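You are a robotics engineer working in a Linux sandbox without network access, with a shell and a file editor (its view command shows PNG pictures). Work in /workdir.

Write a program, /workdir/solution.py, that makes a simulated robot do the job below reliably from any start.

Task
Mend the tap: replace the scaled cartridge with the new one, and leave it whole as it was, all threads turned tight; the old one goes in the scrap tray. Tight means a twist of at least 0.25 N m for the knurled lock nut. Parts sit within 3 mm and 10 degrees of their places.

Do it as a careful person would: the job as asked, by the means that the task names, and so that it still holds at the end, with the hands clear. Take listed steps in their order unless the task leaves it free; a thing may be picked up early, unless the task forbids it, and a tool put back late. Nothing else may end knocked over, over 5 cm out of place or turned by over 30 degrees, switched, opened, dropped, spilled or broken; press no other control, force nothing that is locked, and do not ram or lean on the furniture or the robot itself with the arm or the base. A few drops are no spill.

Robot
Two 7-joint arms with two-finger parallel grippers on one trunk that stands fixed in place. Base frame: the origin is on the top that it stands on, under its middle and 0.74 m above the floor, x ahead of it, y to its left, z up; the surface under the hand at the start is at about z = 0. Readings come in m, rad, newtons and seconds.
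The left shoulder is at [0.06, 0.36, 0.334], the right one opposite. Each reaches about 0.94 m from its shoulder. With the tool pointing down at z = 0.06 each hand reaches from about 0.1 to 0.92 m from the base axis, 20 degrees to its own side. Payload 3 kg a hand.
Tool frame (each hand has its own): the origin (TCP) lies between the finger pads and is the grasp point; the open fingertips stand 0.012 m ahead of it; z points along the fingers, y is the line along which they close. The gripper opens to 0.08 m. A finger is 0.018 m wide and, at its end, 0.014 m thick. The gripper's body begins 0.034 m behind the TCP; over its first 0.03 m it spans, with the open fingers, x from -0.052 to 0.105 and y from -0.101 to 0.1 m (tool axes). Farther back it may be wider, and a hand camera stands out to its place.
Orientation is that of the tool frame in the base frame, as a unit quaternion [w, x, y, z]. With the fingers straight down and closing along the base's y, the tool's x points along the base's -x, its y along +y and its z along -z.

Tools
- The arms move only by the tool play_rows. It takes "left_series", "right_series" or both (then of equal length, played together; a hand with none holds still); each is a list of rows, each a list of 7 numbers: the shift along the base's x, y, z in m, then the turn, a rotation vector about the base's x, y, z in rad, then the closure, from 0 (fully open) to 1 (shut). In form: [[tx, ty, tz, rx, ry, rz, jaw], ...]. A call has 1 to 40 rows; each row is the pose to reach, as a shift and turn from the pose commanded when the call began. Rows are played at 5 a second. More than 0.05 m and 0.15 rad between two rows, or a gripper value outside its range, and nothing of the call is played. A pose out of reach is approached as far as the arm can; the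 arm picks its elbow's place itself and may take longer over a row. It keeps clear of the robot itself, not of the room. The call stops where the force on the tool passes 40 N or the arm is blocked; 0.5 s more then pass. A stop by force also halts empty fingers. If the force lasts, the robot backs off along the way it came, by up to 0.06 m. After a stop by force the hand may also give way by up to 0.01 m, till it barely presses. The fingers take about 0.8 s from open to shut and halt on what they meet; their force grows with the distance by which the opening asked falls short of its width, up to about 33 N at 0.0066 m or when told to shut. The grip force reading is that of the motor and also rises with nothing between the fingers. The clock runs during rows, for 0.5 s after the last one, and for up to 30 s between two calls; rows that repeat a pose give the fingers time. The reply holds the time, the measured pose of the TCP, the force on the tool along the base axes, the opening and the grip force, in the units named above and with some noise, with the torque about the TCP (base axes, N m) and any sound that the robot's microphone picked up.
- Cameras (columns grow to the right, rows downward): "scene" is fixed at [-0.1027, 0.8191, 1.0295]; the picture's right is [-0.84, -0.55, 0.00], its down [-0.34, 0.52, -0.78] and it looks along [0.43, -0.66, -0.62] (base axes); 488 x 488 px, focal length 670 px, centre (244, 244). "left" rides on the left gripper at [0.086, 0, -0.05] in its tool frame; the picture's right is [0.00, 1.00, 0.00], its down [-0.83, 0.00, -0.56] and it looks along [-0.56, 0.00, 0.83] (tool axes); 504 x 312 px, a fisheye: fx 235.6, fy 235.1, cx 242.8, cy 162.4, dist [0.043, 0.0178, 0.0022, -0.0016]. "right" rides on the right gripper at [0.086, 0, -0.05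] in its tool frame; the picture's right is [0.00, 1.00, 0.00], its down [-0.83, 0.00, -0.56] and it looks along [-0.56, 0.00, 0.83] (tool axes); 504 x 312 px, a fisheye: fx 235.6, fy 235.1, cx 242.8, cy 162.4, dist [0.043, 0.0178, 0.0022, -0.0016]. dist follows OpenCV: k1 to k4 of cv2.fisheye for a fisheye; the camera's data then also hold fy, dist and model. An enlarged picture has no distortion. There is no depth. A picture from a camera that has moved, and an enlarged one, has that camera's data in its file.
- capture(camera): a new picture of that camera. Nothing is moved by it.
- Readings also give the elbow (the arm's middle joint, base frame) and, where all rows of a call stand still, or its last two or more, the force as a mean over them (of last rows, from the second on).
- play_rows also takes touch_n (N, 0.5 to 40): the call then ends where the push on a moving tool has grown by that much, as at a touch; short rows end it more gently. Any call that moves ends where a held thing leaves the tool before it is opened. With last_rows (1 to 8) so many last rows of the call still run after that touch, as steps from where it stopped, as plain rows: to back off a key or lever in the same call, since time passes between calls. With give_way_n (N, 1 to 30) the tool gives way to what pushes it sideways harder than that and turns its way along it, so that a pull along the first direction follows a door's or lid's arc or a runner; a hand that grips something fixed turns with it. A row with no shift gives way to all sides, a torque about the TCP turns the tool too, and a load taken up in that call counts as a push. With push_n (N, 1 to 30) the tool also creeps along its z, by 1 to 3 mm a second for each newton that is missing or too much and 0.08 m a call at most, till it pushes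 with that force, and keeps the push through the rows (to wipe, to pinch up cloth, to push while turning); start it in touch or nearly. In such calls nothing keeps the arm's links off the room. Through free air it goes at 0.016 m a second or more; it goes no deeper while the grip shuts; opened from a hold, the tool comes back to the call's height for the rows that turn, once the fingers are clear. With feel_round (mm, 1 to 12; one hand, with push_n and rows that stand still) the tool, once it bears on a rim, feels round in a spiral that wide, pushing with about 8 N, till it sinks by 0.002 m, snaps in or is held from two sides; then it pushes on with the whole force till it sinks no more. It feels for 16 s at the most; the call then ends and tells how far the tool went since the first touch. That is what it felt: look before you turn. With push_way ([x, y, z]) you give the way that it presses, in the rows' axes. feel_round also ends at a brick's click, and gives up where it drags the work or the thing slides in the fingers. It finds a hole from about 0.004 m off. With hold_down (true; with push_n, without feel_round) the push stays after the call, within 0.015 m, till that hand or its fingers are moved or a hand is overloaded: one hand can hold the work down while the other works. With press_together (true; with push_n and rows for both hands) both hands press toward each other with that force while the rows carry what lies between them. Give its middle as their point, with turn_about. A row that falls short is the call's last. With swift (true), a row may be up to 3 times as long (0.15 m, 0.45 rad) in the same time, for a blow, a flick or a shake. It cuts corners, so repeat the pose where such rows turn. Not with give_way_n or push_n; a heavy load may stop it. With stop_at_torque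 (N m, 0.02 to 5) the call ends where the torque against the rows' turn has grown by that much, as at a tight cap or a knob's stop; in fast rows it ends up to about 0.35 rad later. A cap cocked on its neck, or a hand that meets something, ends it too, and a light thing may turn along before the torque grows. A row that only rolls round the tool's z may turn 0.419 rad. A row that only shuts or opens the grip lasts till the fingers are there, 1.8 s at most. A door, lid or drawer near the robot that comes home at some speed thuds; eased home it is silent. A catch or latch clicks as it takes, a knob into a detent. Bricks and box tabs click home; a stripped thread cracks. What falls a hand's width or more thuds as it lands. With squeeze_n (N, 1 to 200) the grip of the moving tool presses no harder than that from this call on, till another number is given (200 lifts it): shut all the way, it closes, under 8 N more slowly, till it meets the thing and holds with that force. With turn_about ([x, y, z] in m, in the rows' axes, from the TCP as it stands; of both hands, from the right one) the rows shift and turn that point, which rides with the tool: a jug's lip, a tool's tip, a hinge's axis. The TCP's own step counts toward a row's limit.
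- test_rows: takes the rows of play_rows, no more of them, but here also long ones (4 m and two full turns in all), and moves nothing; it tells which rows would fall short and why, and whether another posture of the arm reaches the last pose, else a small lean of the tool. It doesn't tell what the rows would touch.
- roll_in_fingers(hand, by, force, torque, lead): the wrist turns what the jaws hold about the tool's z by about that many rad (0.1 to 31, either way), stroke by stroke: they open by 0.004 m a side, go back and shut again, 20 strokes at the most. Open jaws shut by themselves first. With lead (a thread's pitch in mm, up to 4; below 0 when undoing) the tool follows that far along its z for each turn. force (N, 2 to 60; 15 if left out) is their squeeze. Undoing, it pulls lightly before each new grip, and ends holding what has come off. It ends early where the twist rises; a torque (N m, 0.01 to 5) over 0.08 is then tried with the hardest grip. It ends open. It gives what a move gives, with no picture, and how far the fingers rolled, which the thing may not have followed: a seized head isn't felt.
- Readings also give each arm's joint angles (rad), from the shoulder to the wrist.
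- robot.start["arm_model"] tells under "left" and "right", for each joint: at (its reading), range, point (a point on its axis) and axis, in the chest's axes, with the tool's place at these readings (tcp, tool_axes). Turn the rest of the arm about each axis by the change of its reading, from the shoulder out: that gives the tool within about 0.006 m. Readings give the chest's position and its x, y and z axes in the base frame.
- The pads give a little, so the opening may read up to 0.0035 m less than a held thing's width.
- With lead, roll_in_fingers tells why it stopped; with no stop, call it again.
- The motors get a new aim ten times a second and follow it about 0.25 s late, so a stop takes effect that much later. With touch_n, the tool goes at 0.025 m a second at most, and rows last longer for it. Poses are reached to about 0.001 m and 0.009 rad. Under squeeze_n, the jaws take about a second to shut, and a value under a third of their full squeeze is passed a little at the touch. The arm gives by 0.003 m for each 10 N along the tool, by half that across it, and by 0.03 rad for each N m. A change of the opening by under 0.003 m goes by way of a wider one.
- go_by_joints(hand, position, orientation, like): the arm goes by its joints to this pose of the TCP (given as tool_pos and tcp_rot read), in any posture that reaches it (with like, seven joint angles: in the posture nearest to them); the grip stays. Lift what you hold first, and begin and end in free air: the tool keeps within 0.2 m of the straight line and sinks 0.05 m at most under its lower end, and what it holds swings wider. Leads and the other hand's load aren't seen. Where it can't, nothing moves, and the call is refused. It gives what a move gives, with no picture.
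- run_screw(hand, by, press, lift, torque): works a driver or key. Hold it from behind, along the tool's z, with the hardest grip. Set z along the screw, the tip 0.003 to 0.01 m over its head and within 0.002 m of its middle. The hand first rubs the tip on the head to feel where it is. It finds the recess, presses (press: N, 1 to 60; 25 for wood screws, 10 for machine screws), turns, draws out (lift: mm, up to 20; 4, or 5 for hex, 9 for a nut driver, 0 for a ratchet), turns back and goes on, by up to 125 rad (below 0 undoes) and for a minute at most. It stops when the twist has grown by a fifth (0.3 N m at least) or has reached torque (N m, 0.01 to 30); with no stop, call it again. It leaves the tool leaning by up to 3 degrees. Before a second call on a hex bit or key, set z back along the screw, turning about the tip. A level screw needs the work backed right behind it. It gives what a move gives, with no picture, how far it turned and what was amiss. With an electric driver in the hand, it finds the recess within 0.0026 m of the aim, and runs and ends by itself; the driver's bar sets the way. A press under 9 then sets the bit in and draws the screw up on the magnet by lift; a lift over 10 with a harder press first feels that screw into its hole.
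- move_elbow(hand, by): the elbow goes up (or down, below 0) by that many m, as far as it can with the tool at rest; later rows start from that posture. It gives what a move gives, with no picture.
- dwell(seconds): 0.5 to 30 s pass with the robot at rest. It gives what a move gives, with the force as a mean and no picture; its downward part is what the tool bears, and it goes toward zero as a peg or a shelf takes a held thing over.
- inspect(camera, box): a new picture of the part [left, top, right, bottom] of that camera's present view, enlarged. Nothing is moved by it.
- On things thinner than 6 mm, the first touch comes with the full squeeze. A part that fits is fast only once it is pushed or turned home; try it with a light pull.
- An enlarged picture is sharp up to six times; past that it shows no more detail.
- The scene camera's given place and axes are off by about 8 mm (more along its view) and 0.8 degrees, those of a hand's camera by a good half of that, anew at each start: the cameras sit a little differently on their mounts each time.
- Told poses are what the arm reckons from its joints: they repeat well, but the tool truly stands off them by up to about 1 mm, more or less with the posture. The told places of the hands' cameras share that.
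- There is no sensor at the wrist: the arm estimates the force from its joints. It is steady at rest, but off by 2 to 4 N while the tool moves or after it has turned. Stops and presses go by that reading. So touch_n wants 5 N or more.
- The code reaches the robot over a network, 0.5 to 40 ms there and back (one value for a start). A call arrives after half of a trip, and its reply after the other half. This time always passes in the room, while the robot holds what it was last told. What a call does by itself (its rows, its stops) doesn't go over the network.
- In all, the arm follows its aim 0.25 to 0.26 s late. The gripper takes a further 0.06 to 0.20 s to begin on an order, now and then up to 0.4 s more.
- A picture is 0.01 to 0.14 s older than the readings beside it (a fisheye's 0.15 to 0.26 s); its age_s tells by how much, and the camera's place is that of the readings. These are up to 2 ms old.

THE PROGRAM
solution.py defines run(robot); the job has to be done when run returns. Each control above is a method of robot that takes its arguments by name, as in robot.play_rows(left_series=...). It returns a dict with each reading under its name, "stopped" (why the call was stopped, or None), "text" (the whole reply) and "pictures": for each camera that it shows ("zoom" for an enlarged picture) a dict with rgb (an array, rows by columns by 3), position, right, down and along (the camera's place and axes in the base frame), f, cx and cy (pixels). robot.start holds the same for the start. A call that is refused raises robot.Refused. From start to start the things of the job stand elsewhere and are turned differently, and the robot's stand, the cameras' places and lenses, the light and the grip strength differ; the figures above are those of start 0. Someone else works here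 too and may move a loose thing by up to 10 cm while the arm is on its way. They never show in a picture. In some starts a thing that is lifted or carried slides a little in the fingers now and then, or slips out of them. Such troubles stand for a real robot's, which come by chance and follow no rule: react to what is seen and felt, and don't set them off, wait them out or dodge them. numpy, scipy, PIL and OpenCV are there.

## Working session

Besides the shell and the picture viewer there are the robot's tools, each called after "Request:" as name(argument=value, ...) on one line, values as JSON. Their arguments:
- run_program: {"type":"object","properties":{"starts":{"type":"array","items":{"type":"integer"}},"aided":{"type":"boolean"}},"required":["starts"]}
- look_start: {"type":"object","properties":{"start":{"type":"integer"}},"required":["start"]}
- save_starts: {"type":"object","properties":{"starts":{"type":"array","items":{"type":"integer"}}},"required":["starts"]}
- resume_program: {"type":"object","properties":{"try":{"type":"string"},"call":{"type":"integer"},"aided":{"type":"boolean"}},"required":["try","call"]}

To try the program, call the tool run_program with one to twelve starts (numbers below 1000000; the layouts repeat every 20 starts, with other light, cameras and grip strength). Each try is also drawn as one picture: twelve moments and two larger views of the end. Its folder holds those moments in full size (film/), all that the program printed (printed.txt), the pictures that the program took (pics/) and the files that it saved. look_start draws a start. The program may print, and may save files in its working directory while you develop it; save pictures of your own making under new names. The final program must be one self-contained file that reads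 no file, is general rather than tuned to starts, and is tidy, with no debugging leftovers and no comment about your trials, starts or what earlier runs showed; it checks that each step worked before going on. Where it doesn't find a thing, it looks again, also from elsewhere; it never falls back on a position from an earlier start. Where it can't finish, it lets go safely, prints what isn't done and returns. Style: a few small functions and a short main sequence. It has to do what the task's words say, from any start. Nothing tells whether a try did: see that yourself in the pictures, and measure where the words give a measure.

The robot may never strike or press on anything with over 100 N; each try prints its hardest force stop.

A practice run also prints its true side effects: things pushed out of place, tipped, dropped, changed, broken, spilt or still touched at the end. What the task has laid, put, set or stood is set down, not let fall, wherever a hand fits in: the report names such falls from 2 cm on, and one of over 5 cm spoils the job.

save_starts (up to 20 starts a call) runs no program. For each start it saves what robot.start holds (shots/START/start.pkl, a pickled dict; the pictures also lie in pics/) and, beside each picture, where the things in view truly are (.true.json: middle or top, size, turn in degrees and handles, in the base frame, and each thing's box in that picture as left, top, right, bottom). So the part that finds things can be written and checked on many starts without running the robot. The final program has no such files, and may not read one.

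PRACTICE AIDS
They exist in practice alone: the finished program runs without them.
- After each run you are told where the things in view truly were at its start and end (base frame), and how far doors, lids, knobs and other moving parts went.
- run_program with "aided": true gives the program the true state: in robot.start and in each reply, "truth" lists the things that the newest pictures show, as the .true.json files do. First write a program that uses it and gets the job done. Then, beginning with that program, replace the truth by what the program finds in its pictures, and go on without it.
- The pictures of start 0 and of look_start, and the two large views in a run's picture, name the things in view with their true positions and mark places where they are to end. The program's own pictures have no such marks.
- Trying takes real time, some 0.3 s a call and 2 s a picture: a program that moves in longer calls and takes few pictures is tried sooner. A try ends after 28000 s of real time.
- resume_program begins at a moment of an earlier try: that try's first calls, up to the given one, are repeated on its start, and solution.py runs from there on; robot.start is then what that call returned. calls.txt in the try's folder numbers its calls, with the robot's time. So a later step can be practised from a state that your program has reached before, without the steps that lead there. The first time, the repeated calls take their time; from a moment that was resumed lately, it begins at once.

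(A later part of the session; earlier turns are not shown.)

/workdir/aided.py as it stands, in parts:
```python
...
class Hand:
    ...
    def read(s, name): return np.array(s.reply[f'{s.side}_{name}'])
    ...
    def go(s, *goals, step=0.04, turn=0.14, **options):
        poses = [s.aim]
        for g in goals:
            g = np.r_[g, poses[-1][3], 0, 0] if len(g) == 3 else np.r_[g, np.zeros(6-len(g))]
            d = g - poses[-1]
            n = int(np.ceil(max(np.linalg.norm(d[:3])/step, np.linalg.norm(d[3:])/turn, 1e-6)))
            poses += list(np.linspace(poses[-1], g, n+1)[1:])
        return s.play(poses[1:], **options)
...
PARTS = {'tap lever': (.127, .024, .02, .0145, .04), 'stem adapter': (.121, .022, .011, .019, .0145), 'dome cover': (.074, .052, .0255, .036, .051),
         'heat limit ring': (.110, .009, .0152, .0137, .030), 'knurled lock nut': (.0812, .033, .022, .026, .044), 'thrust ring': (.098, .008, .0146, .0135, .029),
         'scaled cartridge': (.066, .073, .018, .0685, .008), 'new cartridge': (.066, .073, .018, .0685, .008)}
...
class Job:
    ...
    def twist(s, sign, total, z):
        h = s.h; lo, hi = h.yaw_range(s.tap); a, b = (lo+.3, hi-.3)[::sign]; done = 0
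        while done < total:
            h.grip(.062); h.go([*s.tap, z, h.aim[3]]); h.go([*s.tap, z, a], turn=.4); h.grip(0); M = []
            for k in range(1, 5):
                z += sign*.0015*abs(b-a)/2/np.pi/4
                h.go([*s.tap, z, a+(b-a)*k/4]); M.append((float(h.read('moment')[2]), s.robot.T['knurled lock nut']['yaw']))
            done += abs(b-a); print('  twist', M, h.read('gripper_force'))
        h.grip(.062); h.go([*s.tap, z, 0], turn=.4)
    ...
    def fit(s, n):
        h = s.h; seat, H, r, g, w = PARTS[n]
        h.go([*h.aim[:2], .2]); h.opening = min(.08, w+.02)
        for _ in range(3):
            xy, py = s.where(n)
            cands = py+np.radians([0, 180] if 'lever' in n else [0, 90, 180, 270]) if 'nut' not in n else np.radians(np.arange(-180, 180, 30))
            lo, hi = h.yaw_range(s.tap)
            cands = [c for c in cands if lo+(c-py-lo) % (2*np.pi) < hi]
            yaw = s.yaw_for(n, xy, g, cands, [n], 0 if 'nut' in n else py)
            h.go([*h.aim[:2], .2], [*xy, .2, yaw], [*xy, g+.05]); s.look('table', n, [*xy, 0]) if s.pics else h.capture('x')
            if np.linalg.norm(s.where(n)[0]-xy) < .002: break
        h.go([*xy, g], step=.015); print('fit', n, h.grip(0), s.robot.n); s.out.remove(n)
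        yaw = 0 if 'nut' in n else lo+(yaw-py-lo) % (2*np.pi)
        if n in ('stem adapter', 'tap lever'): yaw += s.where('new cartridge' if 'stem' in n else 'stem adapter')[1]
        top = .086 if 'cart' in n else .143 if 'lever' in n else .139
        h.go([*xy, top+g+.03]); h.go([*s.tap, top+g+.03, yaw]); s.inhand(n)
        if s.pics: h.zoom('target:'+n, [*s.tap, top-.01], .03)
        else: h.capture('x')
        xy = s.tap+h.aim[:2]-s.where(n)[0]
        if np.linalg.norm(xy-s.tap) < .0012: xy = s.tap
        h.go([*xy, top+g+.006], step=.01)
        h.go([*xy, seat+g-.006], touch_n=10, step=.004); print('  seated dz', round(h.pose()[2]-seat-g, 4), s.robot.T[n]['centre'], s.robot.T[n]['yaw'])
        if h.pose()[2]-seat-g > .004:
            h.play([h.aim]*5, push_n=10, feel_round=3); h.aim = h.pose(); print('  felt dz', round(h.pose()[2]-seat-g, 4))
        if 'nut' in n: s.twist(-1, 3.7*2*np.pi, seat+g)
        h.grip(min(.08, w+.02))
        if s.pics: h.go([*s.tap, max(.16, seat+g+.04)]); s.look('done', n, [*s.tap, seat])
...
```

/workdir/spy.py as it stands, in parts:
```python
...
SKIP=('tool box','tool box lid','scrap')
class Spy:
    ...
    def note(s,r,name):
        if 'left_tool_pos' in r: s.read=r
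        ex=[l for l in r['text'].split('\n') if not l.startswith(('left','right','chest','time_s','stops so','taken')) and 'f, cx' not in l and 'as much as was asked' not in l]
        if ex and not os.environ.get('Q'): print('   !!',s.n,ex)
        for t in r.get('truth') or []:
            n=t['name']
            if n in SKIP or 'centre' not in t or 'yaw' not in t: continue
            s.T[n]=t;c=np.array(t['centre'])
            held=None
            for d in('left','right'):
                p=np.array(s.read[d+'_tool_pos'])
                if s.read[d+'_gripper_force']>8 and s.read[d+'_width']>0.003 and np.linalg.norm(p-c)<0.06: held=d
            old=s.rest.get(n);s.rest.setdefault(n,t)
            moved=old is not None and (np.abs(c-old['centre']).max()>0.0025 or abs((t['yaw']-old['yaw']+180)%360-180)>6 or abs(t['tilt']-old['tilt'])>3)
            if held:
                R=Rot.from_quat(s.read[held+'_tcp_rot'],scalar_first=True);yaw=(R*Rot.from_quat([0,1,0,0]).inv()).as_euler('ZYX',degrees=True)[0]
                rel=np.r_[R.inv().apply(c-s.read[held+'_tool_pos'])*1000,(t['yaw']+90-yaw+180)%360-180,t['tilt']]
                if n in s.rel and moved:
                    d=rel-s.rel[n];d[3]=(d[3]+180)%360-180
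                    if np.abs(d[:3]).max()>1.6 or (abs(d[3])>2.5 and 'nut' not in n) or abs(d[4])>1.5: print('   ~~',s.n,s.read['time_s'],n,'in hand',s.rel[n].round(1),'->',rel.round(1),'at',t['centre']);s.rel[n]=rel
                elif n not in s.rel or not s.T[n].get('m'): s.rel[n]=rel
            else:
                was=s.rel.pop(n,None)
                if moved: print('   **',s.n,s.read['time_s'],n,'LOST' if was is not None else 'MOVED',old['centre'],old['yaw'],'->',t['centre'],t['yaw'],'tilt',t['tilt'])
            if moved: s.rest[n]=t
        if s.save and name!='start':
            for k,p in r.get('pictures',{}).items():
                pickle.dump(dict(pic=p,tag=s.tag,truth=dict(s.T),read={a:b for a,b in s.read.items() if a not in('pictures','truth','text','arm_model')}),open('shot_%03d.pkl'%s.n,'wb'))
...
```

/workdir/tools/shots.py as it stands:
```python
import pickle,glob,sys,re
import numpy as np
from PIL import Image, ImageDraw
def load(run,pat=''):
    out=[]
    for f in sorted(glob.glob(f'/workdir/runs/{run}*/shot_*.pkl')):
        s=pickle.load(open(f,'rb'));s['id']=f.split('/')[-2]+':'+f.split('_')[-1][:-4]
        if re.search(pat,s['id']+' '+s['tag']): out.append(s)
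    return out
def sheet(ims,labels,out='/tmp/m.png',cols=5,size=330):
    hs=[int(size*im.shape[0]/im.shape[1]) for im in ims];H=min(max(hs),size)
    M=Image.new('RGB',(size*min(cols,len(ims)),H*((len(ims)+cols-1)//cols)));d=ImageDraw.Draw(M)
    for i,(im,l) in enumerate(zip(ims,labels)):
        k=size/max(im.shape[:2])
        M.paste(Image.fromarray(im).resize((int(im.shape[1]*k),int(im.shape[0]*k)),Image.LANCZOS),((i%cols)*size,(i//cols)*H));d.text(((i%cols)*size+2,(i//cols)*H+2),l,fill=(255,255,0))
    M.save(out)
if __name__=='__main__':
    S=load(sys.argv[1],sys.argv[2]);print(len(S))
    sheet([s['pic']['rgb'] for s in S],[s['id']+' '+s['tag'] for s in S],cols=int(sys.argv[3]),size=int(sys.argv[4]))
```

Request:
resume_program(try="013_start0", call=182, aided=true)

```text
start 0: the program ran to its end; ended at 349 s after 55 calls; force stops 3, the hardest at 40 N; side effects: hk lock nut is still touched; picture: runs/016_start0/film.png
truly, at the start (base frame, m): new cartridge middle [0.208, -0.03, 0.037], turned -42.0 degrees; tap lever middle [0.299, 0.05, 0.14], turned -90.0 degrees; dome cover middle [0.325, 0.05, 0.1], turned -90.0 degrees; scrap top [0.186, -0.169, 0.004], turned -23.0 degrees; leaflet middle [0.559, -0.004, 0.133], turned -92.0 degrees; tool box lid middle [0.614, 0.57, 0.167], turned to -0.0 degrees (shut 0.0, open 105.0)
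truly, at the end (base frame, m): new cartridge middle [0.323, 0.05, 0.102], turned -90.0 degrees; thrust ring middle [0.325, 0.05, 0.102], turned -90.0 degrees; heat limit ring middle [0.4, 0.25, 0.005], turned -110.0 degrees; stem adapter middle [0.319, -0.11, 0.011], turned -90.0 degrees; tap lever middle [0.339, 0.195, 0.012], turned 178.0 degrees; knurled lock nut middle [0.325, 0.05, 0.093], turned 114.0 degrees; dome cover middle [0.38, -0.15, 0.026], turned -90.0 degrees; scaled cartridge middle [0.187, -0.167, 0.041], turned 151.0 degrees; scrap top [0.186, -0.169, 0.004], turned -23.0 degrees; leaflet middle [0.559, -0.004, 0.133], turned -92.0 degrees; scrap tray middle [0.186, -0.169, 0.015], turned -23.0 degrees
truly, parts that move: tool box lid turns from 0 (shut) to 105 (open) degrees: -0 at the start, -0 to -0 on the way, -0 at the end
```

```bash
cd /workdir; cat runs/016*/log.txt | tr -d "'(),"
```

```text
open 44.0 0.1124 [-0.4 -0.4 -2. ] -0.32 0.0625 [new -90.0 knu 133.0]  []
do -95.0 0.1121 [ 0.4 -5.3  0.1] 0.0 0.0437 [new -90.0 knu -5.0]  []
do -232.0 0.1114 [-4.8 -2.1  0.9] 0.22 0.0437 [new -90.0 knu -143.0]  []
open 44.0 0.111 [-0.1  1.1 -0.3] -0.33 0.0618 [new -90.0 knu -143.0]  []
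do -95.0 0.1106 [-0.4 -5.8  0. ] 0.04 0.0433 [new -90.0 knu 79.0]  []
do -233.0 0.1103 [-3.2 -2.3  1.9] 0.13 0.0433 [new -90.0 knu -59.0]  []
open 44.0 0.1106 [-1.   1.4 -1.4] -0.42 0.0622 [new -90.0 knu -59.0]  []
do -95.0 0.1098 [-0.6 -4.5  0.8] -0.09 0.0425 [new -90.0 knu 160.0]  []
do -232.0 0.1094 [-4.  -1.5  2.9] 0.19 0.0425 [new -90.0 knu 23.0]  []
open 44.0 0.1091 [-0.7  0.4 -0.4] -0.35 0.0625 [new -90.0 knu 23.0]  []
do 20.0 0.109 [ 0.4 -2.7 -0.9] -0.11 0.0433 [new -90.0 knu -1.0]  []
do -3.0 0.109 [ 1.2 -2.5  0. ] -0.13 0.0433 [new -90.0 knu -24.0]  []
do -26.0 0.1089 [ 2.5 -2.7  0.1] -0.26 0.0433 [new -90.0 knu -47.0]  []
do -49.0 0.1088 [ 1.9 -2.7  0.1] -0.17 0.0433 [new -90.0 knu -70.0]  []
do -72.0 0.1088 [-1.5 -2.7  2.8] -0.09 0.0433 [new -90.0 knu -93.0]  []
do -94.0 0.1086 [-2.6 -4.1  3.1] 0.02 0.0433 [new -90.0 knu -116.0]  []
do -117.0 0.1087 [ 0.5 -6.2 -0.4] 0.09 0.0433 [new -90.0 knu -139.0]  []
do -141.0 0.1086 [-0.5 -4.5  3.1] 0.1 0.0433 [new -90.0 knu -162.0]  []
do -163.0 0.1085 [-3.2 -2.9  1.3] 0.2 0.0433 [new -90.0 knu 175.0]  []
do -186.0 0.1084 [-2.5 -3.4  1.8] 0.34 0.0433 [new -90.0 knu 152.0]  []
do -209.0 0.1084 [-3.4 -3.2  0.5] 0.53 0.0433 [new -90.0 knu 130.0]  []
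do -231.0 0.1085 [-3.7 -3.   0.7] 0.56 0.0433 [new -90.0 knu 120.0]  []
open 44.0 0.1081 [-0.5  0.2 -1.2] -0.28 0.0622 [new -90.0 knu 120.0]  []
do 21.0 0.1083 [ 1.8 -2.6  0.4] 0.17 0.0437 [new -90.0 knu 115.0]  []
do 15.0 0.1087 [ 0.1 -1.1 -1.1] -0.48 0.0433 [new -90.0 knu 115.0] the force on the tool passed its limit a []
do -24.0 0.1081 [-0.1 -0.3  0.7] 0.34 0.0429 [new -90.0 knu 114.0]  []
do -48.0 0.108 [-2.1 -0.8  1.9] 0.41 0.0437 [new -90.0 knu 113.0]  []
do -57.0 0.108 [-0.9 -0.7  1.5] 0.16 0.0433 [new -90.0 knu 113.0] the force on the tool passed its limit a []
do -94.0 0.1083 [-1.9 -0.4  1.9] 0.54 0.0437 [new -90.0 knu 113.0]  []
do -116.0 0.1083 [-1.5 -0.6  1.5] 0.49 0.0433 [new -90.0 knu 112.0]  []
do -140.0 0.1082 [0.  0.2 1.2] 0.07 0.0425 [new -90.0 knu 112.0]  []
open -140.0 0.1081 [ 0.5 -0.3  0.1] 0.05 0.0614 [new -90.0 knu 112.0]  []
undo -124.0 0.1083 [-0.2 -3.9  0.4] -0.41 0.0437 [new -90.0 thr -90.0 knu 113.0]  []
undo -114.0 0.1089 [-2.4 -0.3  3.8] -0.1 0.0429 [new -90.0 thr -90.0 knu 113.0] the force on the tool passed its limit a []
undo -98.0 0.1085 [ 0.1 -1.3  2.4] -0.4 0.0437 [new -90.0 thr -90.0 knu 113.0]  []
undo -80.0 0.108 [-1.   0.8  1.2] -0.41 0.0433 [new -90.0 thr -90.0 knu 114.0]  []
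undo -63.0 0.1081 [-1.1 -0.5  1.9] -0.41 0.0437 [new -90.0 thr -90.0 knu 114.0]  []
```

```bash
cd /workdir
python3 - <<'E'
s=open('aided.py').read()
s=s.replace("(.0812, .033, .022, .026, .044)","(.0812, .033, .022, .031, .044)")
s=s.replace("a, b = (lo+.3, hi-.3)[::sign]","a, b = (lo+.26, hi-.26)[::sign]").replace("s.twist(-1, 3.7*2*np.pi","s.twist(-1, 3*2*np.pi")
s=s.replace("for k in range(1, 5):\n                z += sign*.0015*abs(b-a)/2/np.pi/4\n                h.go([*s.tap, z, a+(b-a)*k/4])","for k in range(1, 2):\n                z += sign*.00135*abs(b-a)/2/np.pi\n                h.go([*s.tap, z, a+(b-a)*k])")
open('aided.py','w').write(s)
s=open('spy.py').read()
s=s.replace("if n in SKIP or","if (n=='thrust ring' and 0.04<max(s.read['left_width']*(s.read['left_gripper_force']>8),s.read['right_width']*(s.read['right_gripper_force']>8))) or n in SKIP or")
s+='''
def logged(fn,robot,save=True):
    import contextlib,traceback
    with open('log.txt','w',buffering=1) as f, contextlib.redirect_stdout(f):
        spy=Spy(robot,save)
        try: fn(spy)
        except Exception: traceback.print_exc(file=f)
        print('FINAL',{n:(t['centre'],t['yaw'],t['tilt']) for n,t in spy.T.items()})
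'''
open('spy.py','w').write(s)
E
cat > solution.py <<'E'
import sys
sys.path.insert(0,'/workdir')
from spy import logged
import aided
def run(robot):
    logged(lambda r: aided.Job(r,True).run(),robot)
E
```

```text
(no output)
```

Request:
run_program(starts=[3,4,5,6,7,11,12,15,16,18], aided=true)

```text
start 3: the program ran to its end; ended at 329 s after 206 calls; force stops 1, the hardest at 40 N; side effects: none; picture: runs/017_start3/film.png
truly, at the start (base frame, m): new cartridge middle [0.344, -0.043, 0.037], turned 15.0 degrees; tap lever middle [0.299, 0.1, 0.14], turned -90.0 degrees; dome cover middle [0.325, 0.1, 0.1], turned -90.0 degrees; scrap top [0.315, -0.2, 0.004], turned -90.0 degrees; leaflet middle [0.599, 0.097, 0.133], turned -94.0 degrees; tool box lid middle [0.614, 0.62, 0.167], turned to -0.0 degrees (shut 0.0, open 105.0); scrap tray middle [0.315, -0.2, 0.015], turned -90.0 degrees
truly, at the end (base frame, m): new cartridge middle [0.323, 0.1, 0.102], turned -89.0 degrees; heat limit ring middle [0.401, 0.32, 0.005], turned -90.0 degrees; stem adapter middle [0.24, -0.06, 0.011], turned -90.0 degrees; tap lever middle [0.395, 0.22, 0.012], turned -90.0 degrees; knurled lock nut middle [0.325, 0.1, 0.093], turned -144.0 degrees; dome cover middle [0.161, -0.06, 0.026], turned -90.0 degrees; scaled cartridge middle [0.313, -0.199, 0.041], turned -90.0 degrees; scrap top [0.315, -0.2, 0.004], turned -90.0 degrees; scrap tray middle [0.315, -0.2, 0.015], turned -90.0 degrees
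truly, parts that move: tool box lid turns from 0 (shut) to 105 (open) degrees: -0 at the start, -0 to -0 on the way, -0 at the end

start 4: the program ran to its end; ended at 193 s after 129 calls; force stops 0; side effects: none; picture: runs/017_start4/film.png
truly, at the start (base frame, m): new cartridge middle [0.249, 0.078, 0.037], turned 5.0 degrees; tap lever middle [0.349, 0.1, 0.14], turned -90.0 degrees; dome cover middle [0.375, 0.1, 0.1], turned -90.0 degrees; scrap top [0.367, -0.142, 0.004], turned 153.0 degrees; tool box lid middle [0.664, 0.62, 0.167], turned to -0.0 degrees (shut 0.0, open 105.0); leaflet middle [0.631, 0.128, 0.133], turned -76.0 degrees; scrap tray middle [0.367, -0.142, 0.015], turned 153.0 degrees; tool box middle [0.665, 0.62, 0.062], turned -87.0 degrees
truly, at the end (base frame, m): new cartridge middle [0.249, 0.078, 0.037], turned 5.0 degrees; thrust ring middle [0.34, 0.301, 0.004], turned 0.0 degrees; heat limit ring middle [0.28, -0.019, 0.005], turned 0.0 degrees; stem adapter middle [0.38, -0.02, 0.011], turned 0.0 degrees; tap lever middle [0.362, 0.223, 0.012], turned -45.0 degrees; knurled lock nut middle [0.2, -0.02, 0.017], turned -80.0 degrees; dome cover middle [0.48, -0.02, 0.026], turned -90.0 degrees; scaled cartridge middle [0.373, 0.1, 0.103], turned -91.0 degrees; scrap top [0.367, -0.142, 0.004], turned 153.0 degrees; leaflet middle [0.631, 0.128, 0.133], turned -76.0 degrees; scrap tray middle [0.367, -0.142, 0.015], turned 153.0 degrees; tool box lid middle [0.664, 0.62, 0.167], turned to -0.0 degrees (shut 0.0, open 105.0)
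truly, parts that move: tool box lid turns from 0 (shut) to 105 (open) degrees: -0 at the start, -0 to -0 on the way, -0 at the end

start 5: the program ran to its end; ended at 250 s after 170 calls; force stops 3, the hardest at 42 N; side effects: none; picture: runs/017_start5/film.png
truly, at the start (base frame, m): new cartridge middle [0.199, 0.069, 0.037], turned -115.0 degrees; tap lever middle [0.249, 0.15, 0.14], turned -90.0 degrees; dome cover middle [0.275, 0.15, 0.1], turned -90.0 degrees; scrap top [0.265, -0.15, 0.004], turned -90.0 degrees; tool box lid middle [0.564, 0.67, 0.167], turned to -0.0 degrees (shut 0.0, open 105.0); leaflet middle [0.501, 0.046, 0.133], turned -105.0 degrees; tool box middle [0.565, 0.67, 0.062], turned -87.0 degrees
truly, at the end (base frame, m): new cartridge middle [0.274, 0.149, 0.103], turned -90.0 degrees; thrust ring middle [0.276, 0.149, 0.102], turned -90.0 degrees; heat limit ring middle [0.4, 0.41, 0.005], turned -45.0 degrees; stem adapter middle [0.28, -0.01, 0.011], turned -90.0 degrees; tap lever middle [0.382, 0.329, 0.012], turned -135.0 degrees; knurled lock nut middle [0.541, 0.438, 0.017], turned 51.0 degrees; dome cover middle [0.141, -0.09, 0.026], turned -90.0 degrees; scaled cartridge middle [0.264, -0.151, 0.041], turned -90.0 degrees; scrap top [0.265, -0.15, 0.004], turned -90.0 degrees; leaflet middle [0.501, 0.046, 0.133], turned -105.0 degrees; scrap tray middle [0.265, -0.15, 0.015], turned -90.0 degrees
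truly, parts that move: tool box lid turns from 0 (shut) to 105 (open) degrees: -0 at the start, -0 to -0 on the way, -0 at the end

start 6: the program ran to its end; ended at 211 s after 142 calls; force stops 0; side effects: none; picture: runs/017_start6/film.png
truly, at the start (base frame, m): new cartridge middle [0.082, 0.037, 0.037], turned -24.0 degrees; tap lever middle [0.299, 0.2, 0.14], turned -90.0 degrees; dome cover middle [0.325, 0.2, 0.1], turned -90.0 degrees; scrap top [0.315, -0.1, 0.004], turned -90.0 degrees; leaflet middle [0.6, 0.277, 0.133], turned -85.0 degrees; tool box lid middle [0.614, 0.72, 0.167], turned to -0.0 degrees (shut 0.0, open 105.0); scrap tray middle [0.315, -0.1, 0.015], turned -90.0 degrees
truly, at the end (base frame, m): new cartridge middle [0.082, 0.037, 0.037], turned -24.0 degrees; thrust ring middle [0.44, -0.04, 0.004], turned -90.0 degrees; heat limit ring middle [0.42, 0.04, 0.005], turned -45.0 degrees; stem adapter middle [0.441, 0.1, 0.011], turned -90.0 degrees; tap lever middle [0.32, 0.056, 0.012], turned 0.0 degrees; knurled lock nut middle [0.18, -0.04, 0.017], turned -129.0 degrees; dome cover middle [0.24, 0.041, 0.026], turned -90.0 degrees; scaled cartridge middle [0.314, -0.1, 0.041], turned -90.0 degrees; scrap top [0.315, -0.1, 0.004], turned -90.0 degrees; leaflet middle [0.6, 0.277, 0.133], turned -85.0 degrees; scrap tray middle [0.315, -0.1, 0.015], turned -90.0 degrees; tool box lid middle [0.614, 0.72, 0.167], turned to -0.0 degrees (shut 0.0, open 105.0)
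truly, parts that move: tool box lid turns from 0 (shut) to 105 (open) degrees: -0 at the start, -0 to -0 on the way, -0 at the end

start 7: the program ran to its end; ended at 171 s after 105 calls; force stops 0; side effects: none; picture: runs/017_start7/film.png
truly, at the start (base frame, m): new cartridge middle [0.352, -0.019, 0.037], turned -163.0 degrees; tap lever middle [0.299, 0.1, 0.14], turned -90.0 degrees; dome cover middle [0.325, 0.1, 0.1], turned -90.0 degrees; scrap top [0.163, -0.084, 0.004], turned 38.0 degrees; leaflet middle [0.566, 0.084, 0.133], turned -78.0 degrees; tool box lid middle [0.614, 0.62, 0.167], turned to -0.0 degrees (shut 0.0, open 105.0)
truly, at the end (base frame, m): new cartridge middle [0.352, -0.019, 0.037], turned -163.0 degrees; thrust ring middle [0.325, 0.1, 0.102], turned -88.0 degrees; heat limit ring middle [0.339, -0.22, 0.005], turned -135.0 degrees; stem adapter middle [0.42, -0.16, 0.011], turned -91.0 degrees; tap lever middle [0.302, -0.158, 0.012], turned -45.0 degrees; knurled lock nut middle [0.325, 0.1, 0.098], turned -134.0 degrees; dome cover middle [0.4, 0.34, 0.026], turned -135.0 degrees; scaled cartridge middle [0.324, 0.1, 0.103], turned -90.0 degrees; scrap top [0.163, -0.084, 0.004], turned 38.0 degrees; leaflet middle [0.566, 0.084, 0.133], turned -78.0 degrees; scrap tray middle [0.163, -0.084, 0.015], turned 38.0 degrees
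truly, parts that move: tool box lid turns from 0 (shut) to 105 (open) degrees: -0 at the start, -0 to -0 on the way, -0 at the end

start 11: the program ran to its end; ended at 80 s after 68 calls; force stops 6, the hardest at 42 N; side effects: hk dome is still touched; picture: runs/017_start11/film.png
truly, at the start (base frame, m): new cartridge middle [0.288, -0.081, 0.037], turned -49.0 degrees; tap lever middle [0.249, 0.05, 0.14], turned -90.0 degrees; dome cover middle [0.275, 0.05, 0.1], turned -90.0 degrees; scrap top [0.179, 0.006, 0.004], turned 97.0 degrees; tool box lid middle [0.564, 0.57, 0.167], turned to -0.0 degrees (shut 0.0, open 105.0); leaflet middle [0.504, 0.086, 0.133], turned -75.0 degrees; tool box middle [0.565, 0.57, 0.062], turned -87.0 degrees
truly, at the end (base frame, m): new cartridge middle [0.288, -0.081, 0.037], turned -49.0 degrees; stem adapter middle [0.14, -0.13, 0.011], turned 180.0 degrees; tap lever middle [0.355, -0.17, 0.012], turned -90.0 degrees; knurled lock nut middle [0.275, 0.05, 0.093], turned -91.0 degrees; dome cover middle [0.275, 0.045, 0.122], turned -91.0 degrees; scrap top [0.179, 0.006, 0.004], turned 97.0 degrees; scrap tray middle [0.179, 0.006, 0.015], turned 97.0 degrees; leaflet middle [0.504, 0.086, 0.133], turned -75.0 degrees
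truly, parts that move: tool box lid turns from 0 (shut) to 105 (open) degrees: -0 at the start, -0 to -0 on the way, -0 at the end

start 12: the program ran to its end; ended at 246 s after 157 calls; force stops 4, the hardest at 54 N; side effects: none; picture: runs/017_start12/film.png
truly, at the start (base frame, m): new cartridge middle [0.21, 0.083, 0.037], turned -148.0 degrees; tap lever middle [0.249, 0.05, 0.14], turned -90.0 degrees; dome cover middle [0.275, 0.05, 0.1], turned -90.0 degrees; scrap top [0.243, -0.123, 0.004], turned -177.0 degrees; tool box lid middle [0.564, 0.57, 0.167], turned to -0.0 degrees (shut 0.0, open 105.0); leaflet middle [0.534, 0.092, 0.133], turned -78.0 degrees; tool box middle [0.565, 0.57, 0.062], turned -87.0 degrees; scrap tray middle [0.243, -0.123, 0.015], turned -177.0 degrees
truly, at the end (base frame, m): new cartridge middle [0.273, 0.05, 0.103], turned -89.0 degrees; thrust ring middle [0.392, 0.375, 0.004], turned -152.0 degrees; heat limit ring middle [0.32, -0.251, 0.005], turned 180.0 degrees; stem adapter middle [0.38, -0.049, 0.011], turned -90.0 degrees; tap lever middle [0.383, -0.168, 0.012], turned -45.0 degrees; knurled lock nut middle [0.42, -0.25, 0.017], turned -126.0 degrees; dome cover middle [0.36, 0.17, 0.026], turned -90.0 degrees; scaled cartridge middle [0.242, -0.122, 0.041], turned -90.0 degrees; scrap top [0.243, -0.123, 0.004], turned -177.0 degrees; scrap tray middle [0.243, -0.123, 0.015], turned -177.0 degrees; leaflet middle [0.534, 0.092, 0.133], turned -78.0 degrees
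truly, parts that move: tool box lid turns from 0 (shut) to 105 (open) degrees: -0 at the start, -0 to -0 on the way, -0 at the end

start 15: the program ran to its end; ended at 216 s after 142 calls; force stops 1, the hardest at 40 N; side effects: none; picture: runs/017_start15/film.png
truly, at the start (base frame, m): new cartridge middle [0.23, -0.123, 0.037], turned -17.0 degrees; tap lever middle [0.299, -0.1, 0.14], turned -90.0 degrees; dome cover middle [0.325, -0.1, 0.1], turned -90.0 degrees; scrap top [0.269, -0.325, 0.004], turned -70.0 degrees; leaflet middle [0.548, -0.223, 0.133], turned -86.0 degrees; scrap tray middle [0.269, -0.325, 0.015], turned -70.0 degrees
truly, at the end (base frame, m): new cartridge middle [0.22, -0.192, 0.017], turned -8.0 degrees; thrust ring middle [0.381, 0.14, 0.004], turned -90.0 degrees; heat limit ring middle [0.42, 0.059, 0.005], turned -135.0 degrees; stem adapter middle [0.36, -0.26, 0.011], turned -90.0 degrees; tap lever middle [0.32, 0.045, 0.012], turned -180.0 degrees; knurled lock nut middle [0.16, -0.02, 0.017], turned -173.0 degrees; dome cover middle [0.241, 0.06, 0.026], turned -90.0 degrees; scaled cartridge middle [0.27, -0.325, 0.041], turned 90.0 degrees; scrap top [0.269, -0.325, 0.004], turned -70.0 degrees; leaflet middle [0.548, -0.223, 0.133], turned -86.0 degrees; scrap tray middle [0.269, -0.325, 0.015], turned -70.0 degrees
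truly, parts that move: tool box lid turns from 0 (shut) to 105 (open) degrees: -0 at the start, -0 to -0 on the way, -0 at the end

start 16: the program ran to its end; ended at 60 s after 53 calls; force stops 0; side effects: none; picture: runs/017_start16/film.png
truly, at the start (base frame, m): new cartridge middle [0.338, 0.123, 0.037], turned -35.0 degrees; tap lever middle [0.299, 0.25, 0.14], turned -90.0 degrees; dome cover middle [0.325, 0.25, 0.1], turned -90.0 degrees; scrap top [0.176, 0.133, 0.004], turned -32.0 degrees; tool box lid middle [0.614, 0.77, 0.167], turned to -0.0 degrees (shut 0.0, open 105.0); leaflet middle [0.589, 0.327, 0.133], turned -87.0 degrees
truly, at the end (base frame, m): new cartridge middle [0.338, 0.123, 0.037], turned -35.0 degrees; heat limit ring middle [0.325, 0.25, 0.114], turned -90.0 degrees; stem adapter middle [0.28, 0.03, 0.011], turned -45.0 degrees; tap lever middle [0.415, 0.029, 0.012], turned -90.0 degrees; knurled lock nut middle [0.325, 0.25, 0.093], turned -90.0 degrees; dome cover middle [0.321, 0.263, 0.125], turned -92.0 degrees; scaled cartridge middle [0.324, 0.25, 0.102], turned -90.0 degrees; scrap top [0.176, 0.133, 0.004], turned -32.0 degrees; scrap tray middle [0.176, 0.133, 0.015], turned -32.0 degrees; leaflet middle [0.589, 0.327, 0.133], turned -87.0 degrees; tool box lid middle [0.614, 0.77, 0.167], turned to -0.0 degrees (shut 0.0, open 105.0)
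truly, parts that move: tool box lid turns from 0 (shut) to 105 (open) degrees: -0 at the start, -0 to -0 on the way, -0 at the end

start 18: the program ran to its end; ended at 387 s after 257 calls; force stops 0; side effects: none; picture: runs/017_start18/film.png
truly, at the start (base frame, m): new cartridge middle [0.428, 0.124, 0.037], turned -148.0 degrees; tap lever middle [0.349, 0.2, 0.14], turned -90.0 degrees; dome cover middle [0.375, 0.2, 0.1], turned -90.0 degrees; scrap top [0.397, 0.008, 0.004], turned -170.0 degrees; leaflet middle [0.619, 0.155, 0.133], turned -85.0 degrees; scrap tray middle [0.397, 0.008, 0.015], turned -170.0 degrees; tool box lid middle [0.664, 0.72, 0.167], turned to -0.0 degrees (shut 0.0, open 105.0)
truly, at the end (base frame, m): new cartridge middle [0.373, 0.2, 0.102], turned -90.0 degrees; tap lever middle [0.348, 0.201, 0.139], turned -90.0 degrees; dome cover middle [0.375, 0.2, 0.1], turned -90.0 degrees; scaled cartridge middle [0.396, 0.008, 0.041], turned -90.0 degrees; scrap top [0.397, 0.008, 0.004], turned -170.0 degrees; leaflet middle [0.619, 0.155, 0.133], turned -85.0 degrees; scrap tray middle [0.397, 0.008, 0.015], turned -170.0 degrees; tool box lid middle [0.664, 0.72, 0.167], turned to -0.0 degrees (shut 0.0, open 105.0)
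truly, parts that move: tool box lid turns from 0 (shut) to 105 (open) degrees: -0 at the start, -0 to -0 on the way, -0 at the end
```

```bash
cd /workdir; for d in runs/017*; do echo == $d $(head -1 $d/log.txt); grep -E '!!|~~|\*\*|felt|Error' $d/log.txt | grep -v "\['heard: pop'\]\|\['heard: snap'\]\|~~~" | cut -c1-150; done
```

```text
== runs/017_start11 left
   !! 53 ['stopped in row 2 (left hand): the force on the tool passed its limit at 40 N (the readings are from after the stop); the commanded pose is 
   !! 55 ['stopped in row 2 (left hand): the force on the tool passed its limit at 40 N (the readings are from after the stop); the commanded pose is 
   !! 56 ['stopped in row 2 (left hand): the force on the tool passed its limit at 42 N (the readings are from after the stop); the commanded pose is 
   !! 63 ['stopped in row 3 (left hand): the force on the tool passed its limit at 40 N (the readings are from after the stop); the commanded pose is 
   !! 67 ['stopped in row 2 (left hand): the force on the tool passed its limit at 40 N (the readings are from after the stop); the commanded pose is 
   ** 67 79.0 dome cover LOST [0.276, 0.05, 0.128] -90.0 -> [0.275, 0.044, 0.122] -92.0 tilt 15
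   !! 68 ['stopped in row 2 (left hand): the force on the tool passed its limit at 40 N (the readings are from after the stop); the commanded pose is 
         ~~^^^^^
    if s.h.read('width') < .003: raise RuntimeError('lost '+n)
RuntimeError: lost heat limit ring
== runs/017_start12 left
   !! 120 ['stopped in row 2 (left hand): the force on the tool passed its limit at 40 N (the readings are from after the stop); the commanded pose is
   !! 123 ['heard: thud']
   ** 123 188.7 thrust ring LOST [0.4, 0.389, 0.133] -135.0 -> [0.391, 0.375, 0.006] -152.0 tilt 3
   !! 139 ['stopped in row 4 (left hand): the force on the tool passed its limit at 40 N (the readings are from after the stop); the commanded pose is
   !! 147 ['the left tool went since the first touch: [-0.0009, 0.0011, -0.0017]']
  felt dz 0.0059
   !! 152 ['stopped in row 13 (left hand): the force on the tool passed its limit at 40 N (the readings are from after the stop); the commanded pose i
   !! 154 ['stopped in row 3 (left hand): the force on the tool passed its limit at 54 N (the readings are from after the stop); the commanded pose is
         ~~^^^^^
    if s.h.read('width') < .003: raise RuntimeError('lost '+n)
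RuntimeError: lost thrust ring
== runs/017_start15 left
   !! 139 ['stopped in row 4 (left hand): the force on the tool passed its limit at 40 N (the readings are from after the stop); the commanded pose is
   !! 141 ['stopped in row 3 (left hand): the held thing left the tool; the commanded pose is now the measured one']
   ** 141 213.8 new cartridge LOST [0.23, -0.123, 0.037] -17.0 -> [0.22, -0.192, 0.017] -8.0 tilt 90
         ~~^^^^^
    if s.h.read('width') < .003: raise RuntimeError('lost '+n)
RuntimeError: lost new cartridge
== runs/017_start16 right
   !! 53 ['heard: pop', 'stopped in row 6 (right hand): the held thing left the tool; the commanded pose is now the measured one']
   ** 53 60.0 dome cover LOST [0.325, 0.25, 0.1] -90.0 -> [0.321, 0.263, 0.125] -92.0 tilt 30
         ~~^^^^^
    if s.h.read('width') < .003: raise RuntimeError('lost '+n)
RuntimeError: lost dome cover
== runs/017_start18 right
   ** 253 385.2 tap lever LOST [0.348, 0.201, 0.141] -90.0 -> [0.348, 0.201, 0.139] -90.0 tilt 6
== runs/017_start3 left
   ~~ 142 215.8 new cartridge in hand [ 0.4 -1.5 31.4 90.1  0. ] -> [ 0.5 -2.2 34.  89.8  0. ] at [0.323, 0.101, 0.15]
   !! 194 ['stopped in row 35 (left hand): the force on the tool passed its limit at 40 N (the readings are from after the stop); the commanded pose i
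         ~~^^^^^
    if s.h.read('width') < .003: raise RuntimeError('lost '+n)
RuntimeError: lost heat limit ring
== runs/017_start4 right
   !! 129 ['stopped in row 6 (right hand): the held thing left the tool; the commanded pose is now the measured one']
         ~~^^^^^
    if s.h.read('width') < .003: raise RuntimeError('lost '+n)
RuntimeError: lost scaled cartridge
== runs/017_start5 left
   !! 108 ['stopped in row 3 (left hand): the force on the tool passed its limit at 42 N (the readings are from after the stop); the commanded pose is
   !! 111 ['heard: thud']
   ** 111 177.8 knurled lock nut LOST [0.484, 0.409, 0.129] -130.0 -> [0.541, 0.438, 0.017] 51.0 tilt 180
   !! 165 ['stopped in row 13 (left hand): the force on the tool passed its limit at 40 N (the readings are from after the stop); the commanded pose i
   !! 167 ['stopped in row 3 (left hand): the force on the tool passed its limit at 41 N (the readings are from after the stop); the commanded pose is
         ~~^^^^^
    if s.h.read('width') < .003: raise RuntimeError('lost '+n)
RuntimeError: lost knurled lock nut
== runs/017_start6 right
         ~~^^^^^
    if s.h.read('width') < .003: raise RuntimeError('lost '+n)
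RuntimeError: lost new cartridge
== runs/017_start7 left
   !! 105 ['stopped in row 5 (left hand): the held thing left the tool; the commanded pose is now the measured one']
         ~~^^^^^
    if s.h.read('width') < .003: raise RuntimeError('lost '+n)
RuntimeError: lost knurled lock nut
```

```bash
cd /workdir; for s in 11 16 4 7 15 6 3; do echo == $s; grep -E '^remove|^fit|set down' runs/017_start$s/log.txt | tail -3 | tr '\n' ';'; echo; python3 -c "
import sys;sys.path.insert(0,'tools')
from shots import *
S=[s for s in load('017_start$s') if s['id'].startswith('017_start$s:')]
d=open('runs/017_start$s/log.txt').readline().strip()
for s in (S[-2:] if $s!=11 else S[-5:-2]): r=s['read'];print(s['id'],s['tag'],r['time_s'],r[d+'_tool_pos'],r[d+'_tcp_rot'],r[d+'_joint angles'],r[d+'_width'])
"; done; ls runs/017_start16/film
```

```text
== 11
remove dome cover 0.0504 44.6 52;  set down [ 0.32 -0.27] 0 dz 0.0732;remove heat limit ring 0.0455 44.8 64;
017_start11:050 seat:dome cover 63.8 [0.275, 0.0496, 0.1596] [0.0, -0.002, 1.0, 0.001] [0.131, -0.257, 0.909, 2.78, 0.387, 0.557, 0.695] 0.0711
017_start11:054 hand:dome cover 67.6 [0.2749, 0.0495, 0.1109] [0.001, -0.001, 1.0, 0.001] [-0.049, -0.012, 1.021, 2.798, 0.021, 0.349, 0.955] 0.0504
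017_start11:057 hand:dome cover 69.6 [0.2748, 0.0488, 0.1101] [-0.003, -0.002, 1.0, 0.012] [-0.052, 0.003, 1.016, 2.78, -0.03, 0.384, 0.995] 0.0504
== 16
remove stem adapter 0.0143 35.7 40;  set down [0.28 0.03] 45 dz 0.0;remove dome cover 0.0507 36.0 52;
017_start16:045 hand:stem adapter 47.6 [0.2795, 0.0303, 0.0269] [0.0, -0.384, 0.923, 0.0] [0.911, 0.407, 0.106, 2.527, -0.202, 0.215, 0.419] 0.0143
017_start16:050 seat:dome cover 54.3 [0.3245, 0.2505, 0.1596] [0.0, -0.001, 1.0, 0.001] [0.977, 0.56, 0.208, 1.747, -0.145, 0.846, 1.248] 0.0714
== 4
remove thrust ring 0.029 37.9 116;  set down [0.34 0.3 ] 90 dz -0.0001;remove scaled cartridge 0.0073 38.4 128;
017_start4:121 hand:thrust ring 180.9 [0.3391, 0.3, 0.0213] [-0.001, 0.708, -0.706, 0.001] [0.648, 1.126, 0.703, 1.389, -0.819, 0.927, -0.007] 0.029
017_start4:126 seat:scaled cartridge 188.7 [0.3743, 0.1006, 0.1749] [-0.003, -0.001, 1.0, -0.001] [0.26, 0.332, 0.721, 2.173, -0.318, 0.745, 1.189] 0.0279
== 7
remove heat limit ring 0.03 34.5 64;  set down [ 0.34 -0.22] -45 dz 0.0;remove knurled lock nut 0.0429 34.1 104;
017_start7:069 hand:heat limit ring 84.8 [0.34, -0.2198, 0.0221] [-0.001, 0.38, 0.925, 0.0] [1.215, 0.763, -0.096, 1.803, 0.124, 0.581, 0.262] 0.03
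017_start7:074 seat:knurled lock nut 92.6 [0.3245, 0.1008, 0.1596] [-0.001, -0.001, 1.0, -0.001] [1.07, -0.197, -0.321, 2.813, -0.119, 0.518, 0.86] 0.064
== 15
remove scaled cartridge 0.0071 40.3 128;  set down [ 0.269 -0.325] -180 dz 0.0002;fit new cartridge 0.0067 140;
017_start15:133 hand:scaled cartridge 199.9 [0.269, -0.3247, 0.0802] [-0.001, 1.0, -0.001, -0.002] [0.557, 1.208, 1.047, 1.41, -1.084, 1.155, -1.381] 0.0071
017_start15:138 table:new cartridge 210.4 [0.2305, -0.1209, 0.1181] [0.0, 0.149, 0.989, 0.0] [0.262, 0.449, 0.925, 2.33, -0.632, 0.627, 1.372] 0.0283
== 6
remove scaled cartridge 0.0074 31.1 128;  set down [ 0.315 -0.1  ] 0 dz 0.0003;fit new cartridge 0.0 140;
017_start6:133 hand:scaled cartridge 195.6 [0.3151, -0.0995, 0.0806] [0.0, 0.0, 1.0, -0.001] [-0.25, 0.157, 0.925, 2.806, -0.492, 0.271, 1.147] 0.0074
017_start6:138 table:new cartridge 206.1 [0.0821, 0.0386, 0.128] [0.0, -0.545, 0.838, 0.0] [2.648, -0.033, -1.147, 2.731, -0.073, 0.426, 0.412] 0.0283
== 3
fit thrust ring 0.029 154;fit knurled lock nut 0.043 168;fit heat limit ring 0.0 204;
017_start3:199 done:knurled lock nut 320.4 [0.325, 0.1001, 0.1594] [0.001, -0.455, 0.891, 0.0] [2.152, -1.536, -1.471, 2.683, -1.47, 1.585, -3.644] 0.064
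017_start3:202 table:heat limit ring 322.8 [0.3294, 0.1128, 0.2002] [0.001, -0.458, 0.889, 0.0] [2.161, -1.724, -1.339, 2.672, -1.436, 1.812, -3.643] 0.05
00_0s.png
01_7s.png
02_12s.png
03_20s.png
04_26s.png
05_32s.png
06_32s.png
07_39s.png
08_44s.png
09_50s.png
10_56s.png
11_60s.png
```

View /workdir/runs/017_start15/film.png

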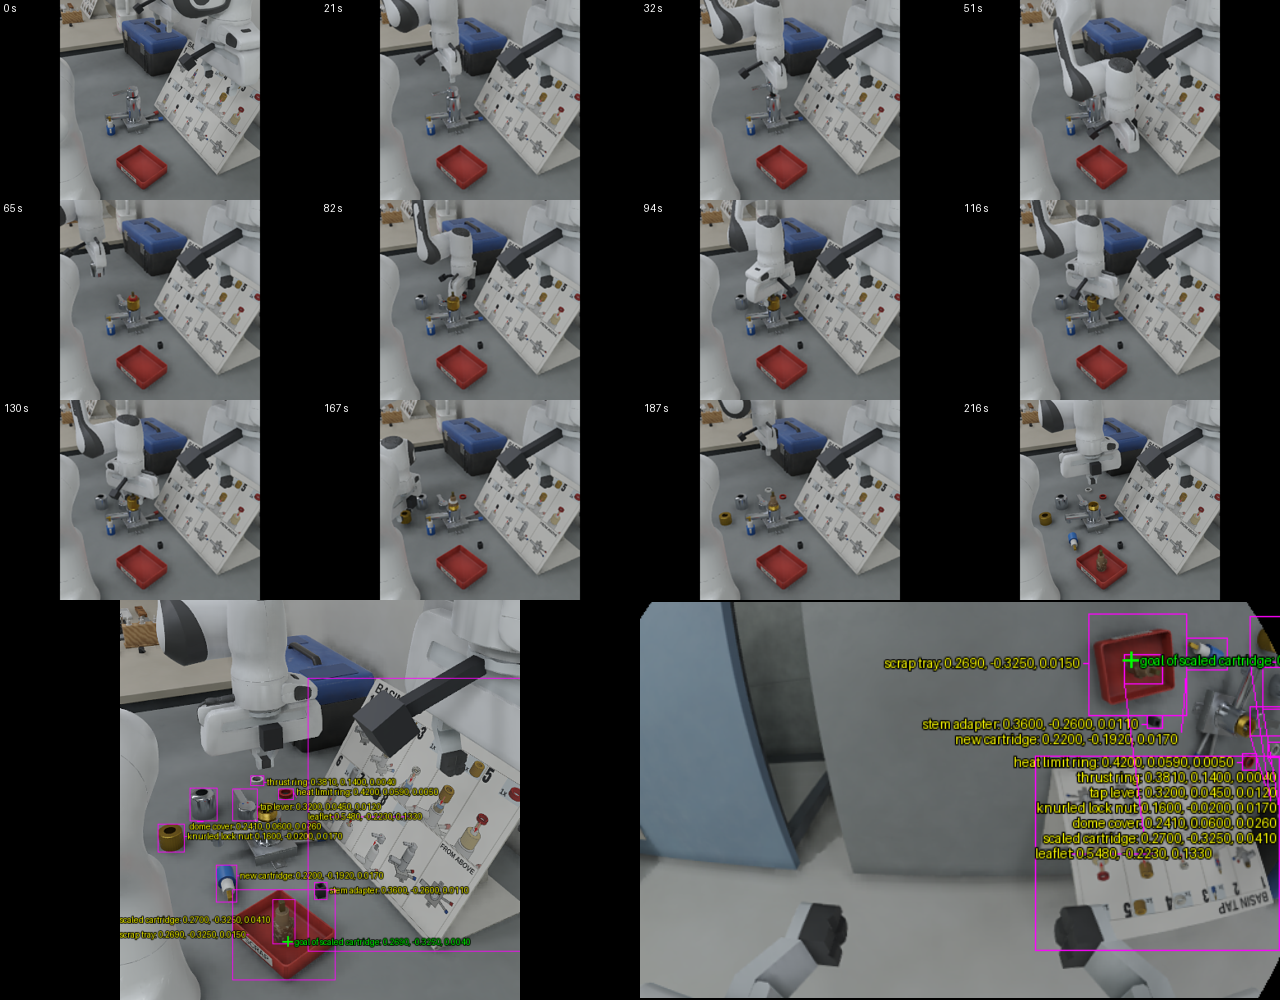

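```bash
cd /workdir
cat > tools/cal0.py <<'E'
import sys;sys.path.insert(0,'/workdir/tools')
from shots import *
import cv2
from scipy.spatial.transform import Rotation as Rot
from scipy.optimize import least_squares
np.set_printoptions(suppress=True,linewidth=200,precision=2)
def blobs(m):
    n,l,st,c=cv2.connectedComponentsWithStats(m.astype(np.uint8));return [(c[i],st[i,4]) for i in range(1,n) if st[i,4]>30]
def dots(p,guess):
    im=cv2.GaussianBlur(p['rgb'],(0,0),1).astype(float);r,g,b=im.transpose(2,0,1)
    A=np.array([p['right'],p['down'],p['along']]);out=[]
    for ch,gs in(((r-(g+b)/2),guess[0]),((b-r),guess[1])):
        v=A@(gs-p['position']);u=np.array([p['cx'],p['cy']])+p['f']*v[:2]/v[2]
        c,a=min(blobs(ch>45),key=lambda t:np.linalg.norm(t[0]-u));out.append(c)
    return np.array(out)
for run in sorted(glob.glob('/workdir/runs/017*'))+['/workdir/runs/013_start0','/workdir/runs/012_start0']:
    name=run.split('/')[-1];S=[s for s in load(name,'calib') if s['id'].startswith(name+':')]
    tap=np.array([*S[0]['truth']['dome cover']['centre'][:2],0]);G=tap+np.array([[-.007,.0055,.151],[-.007,-.0055,.151]])
    U=[dots(s['pic'],G) for s in S]
    def res(x):
        o=[]
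        for s,u in zip(S,U):
            p=s['pic'];A=np.array([p['right'],p['down'],p['along']])
            v=Rot.from_rotvec(x[3:6]).apply((x[6:].reshape(2,3)-p['position'])@A.T-x[:3])
            o.append((np.array([p['cx'],p['cy']])+p['f']*v[:,:2]/v[:,2:]-u-.5)/p['f']*v[:,2:]*1000)
        return np.ravel(o)
    f=least_squares(res,np.r_[np.zeros(6),G.ravel()],x_scale=.001)
    D=f.x[6:].reshape(2,3)-tap
    print(name,open(run+('/log.txt' if '017' in run else '/printed.txt')).readline()[:4],'t',f.x[:3]*1000,'r',np.degrees(f.x[3:6]),'mid',D.mean(0)*1000,'d',(D[0]-D[1])*1000,'rms/view',np.sqrt((f.fun.reshape(-1,4)**2).mean(1)))
print([(s['pic']['along'],s['pic']['f']) for s in S[4:6]])
E
python3 tools/cal0.py
```

```text
Traceback (most recent call last):
  File "/workdir/tools/cal0.py", line 19, in <module>
    U=[dots(s['pic'],G) for s in S]
       ~~~~^^^^^^^^^^^^
  File "/workdir/tools/cal0.py", line 14, in dots
    c,a=min(blobs(ch>45),key=lambda t:np.linalg.norm(t[0]-u));out.append(c)
        ~~~^^^^^^^^^^^^^^^^^^^^^^^^^^^^^^^^^^^^^^^^^^^^^^^^^^
ValueError: min() iterable argument is empty
```

```bash
cd /workdir; python3 - <<'E'
import sys;sys.path.insert(0,'tools')
from shots import *
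S=load('017_start11','calib')+load('017',':009 calib')[1:]
sheet([s['pic']['rgb'] for s in S],[s['id'] for s in S],cols=6,size=230)
for s in S[:9]: p=s['pic'];print(p['along'],p['f'],p['cx'],p['cy'],p['rgb'].shape)
E
```

```text
[ 5.582e-01  1.000e-04 -8.297e-01] 1341.1 244.5 517.8 (504, 504, 3)
[ 5.583e-01 -1.000e-04 -8.296e-01] 1004.5 255.5 125.0 (504, 504, 3)
[-0.016  -0.5647 -0.8252] 1023.5 255.5 123.1 (504, 504, 3)
[-0.5638 -0.0017 -0.8259] 1023.5 255.5 123.1 (504, 504, 3)
[ 0.5611  0.0013 -0.8278] 884.3 650.7 87.3 (504, 504, 3)
[ 0.5602  0.0025 -0.8284] 889.2 -141.8 87.0 (504, 504, 3)
[ 0.5603 -0.001  -0.8283] 635.4 257.9 490.9 (504, 504, 3)
[ 0.0969 -0.0021 -0.9952] 981.0 255.7 -60.9 (504, 504, 3)
[ 0.5624 -0.     -0.8269] 746.6 254.9 -30.5 (504, 504, 3)
```

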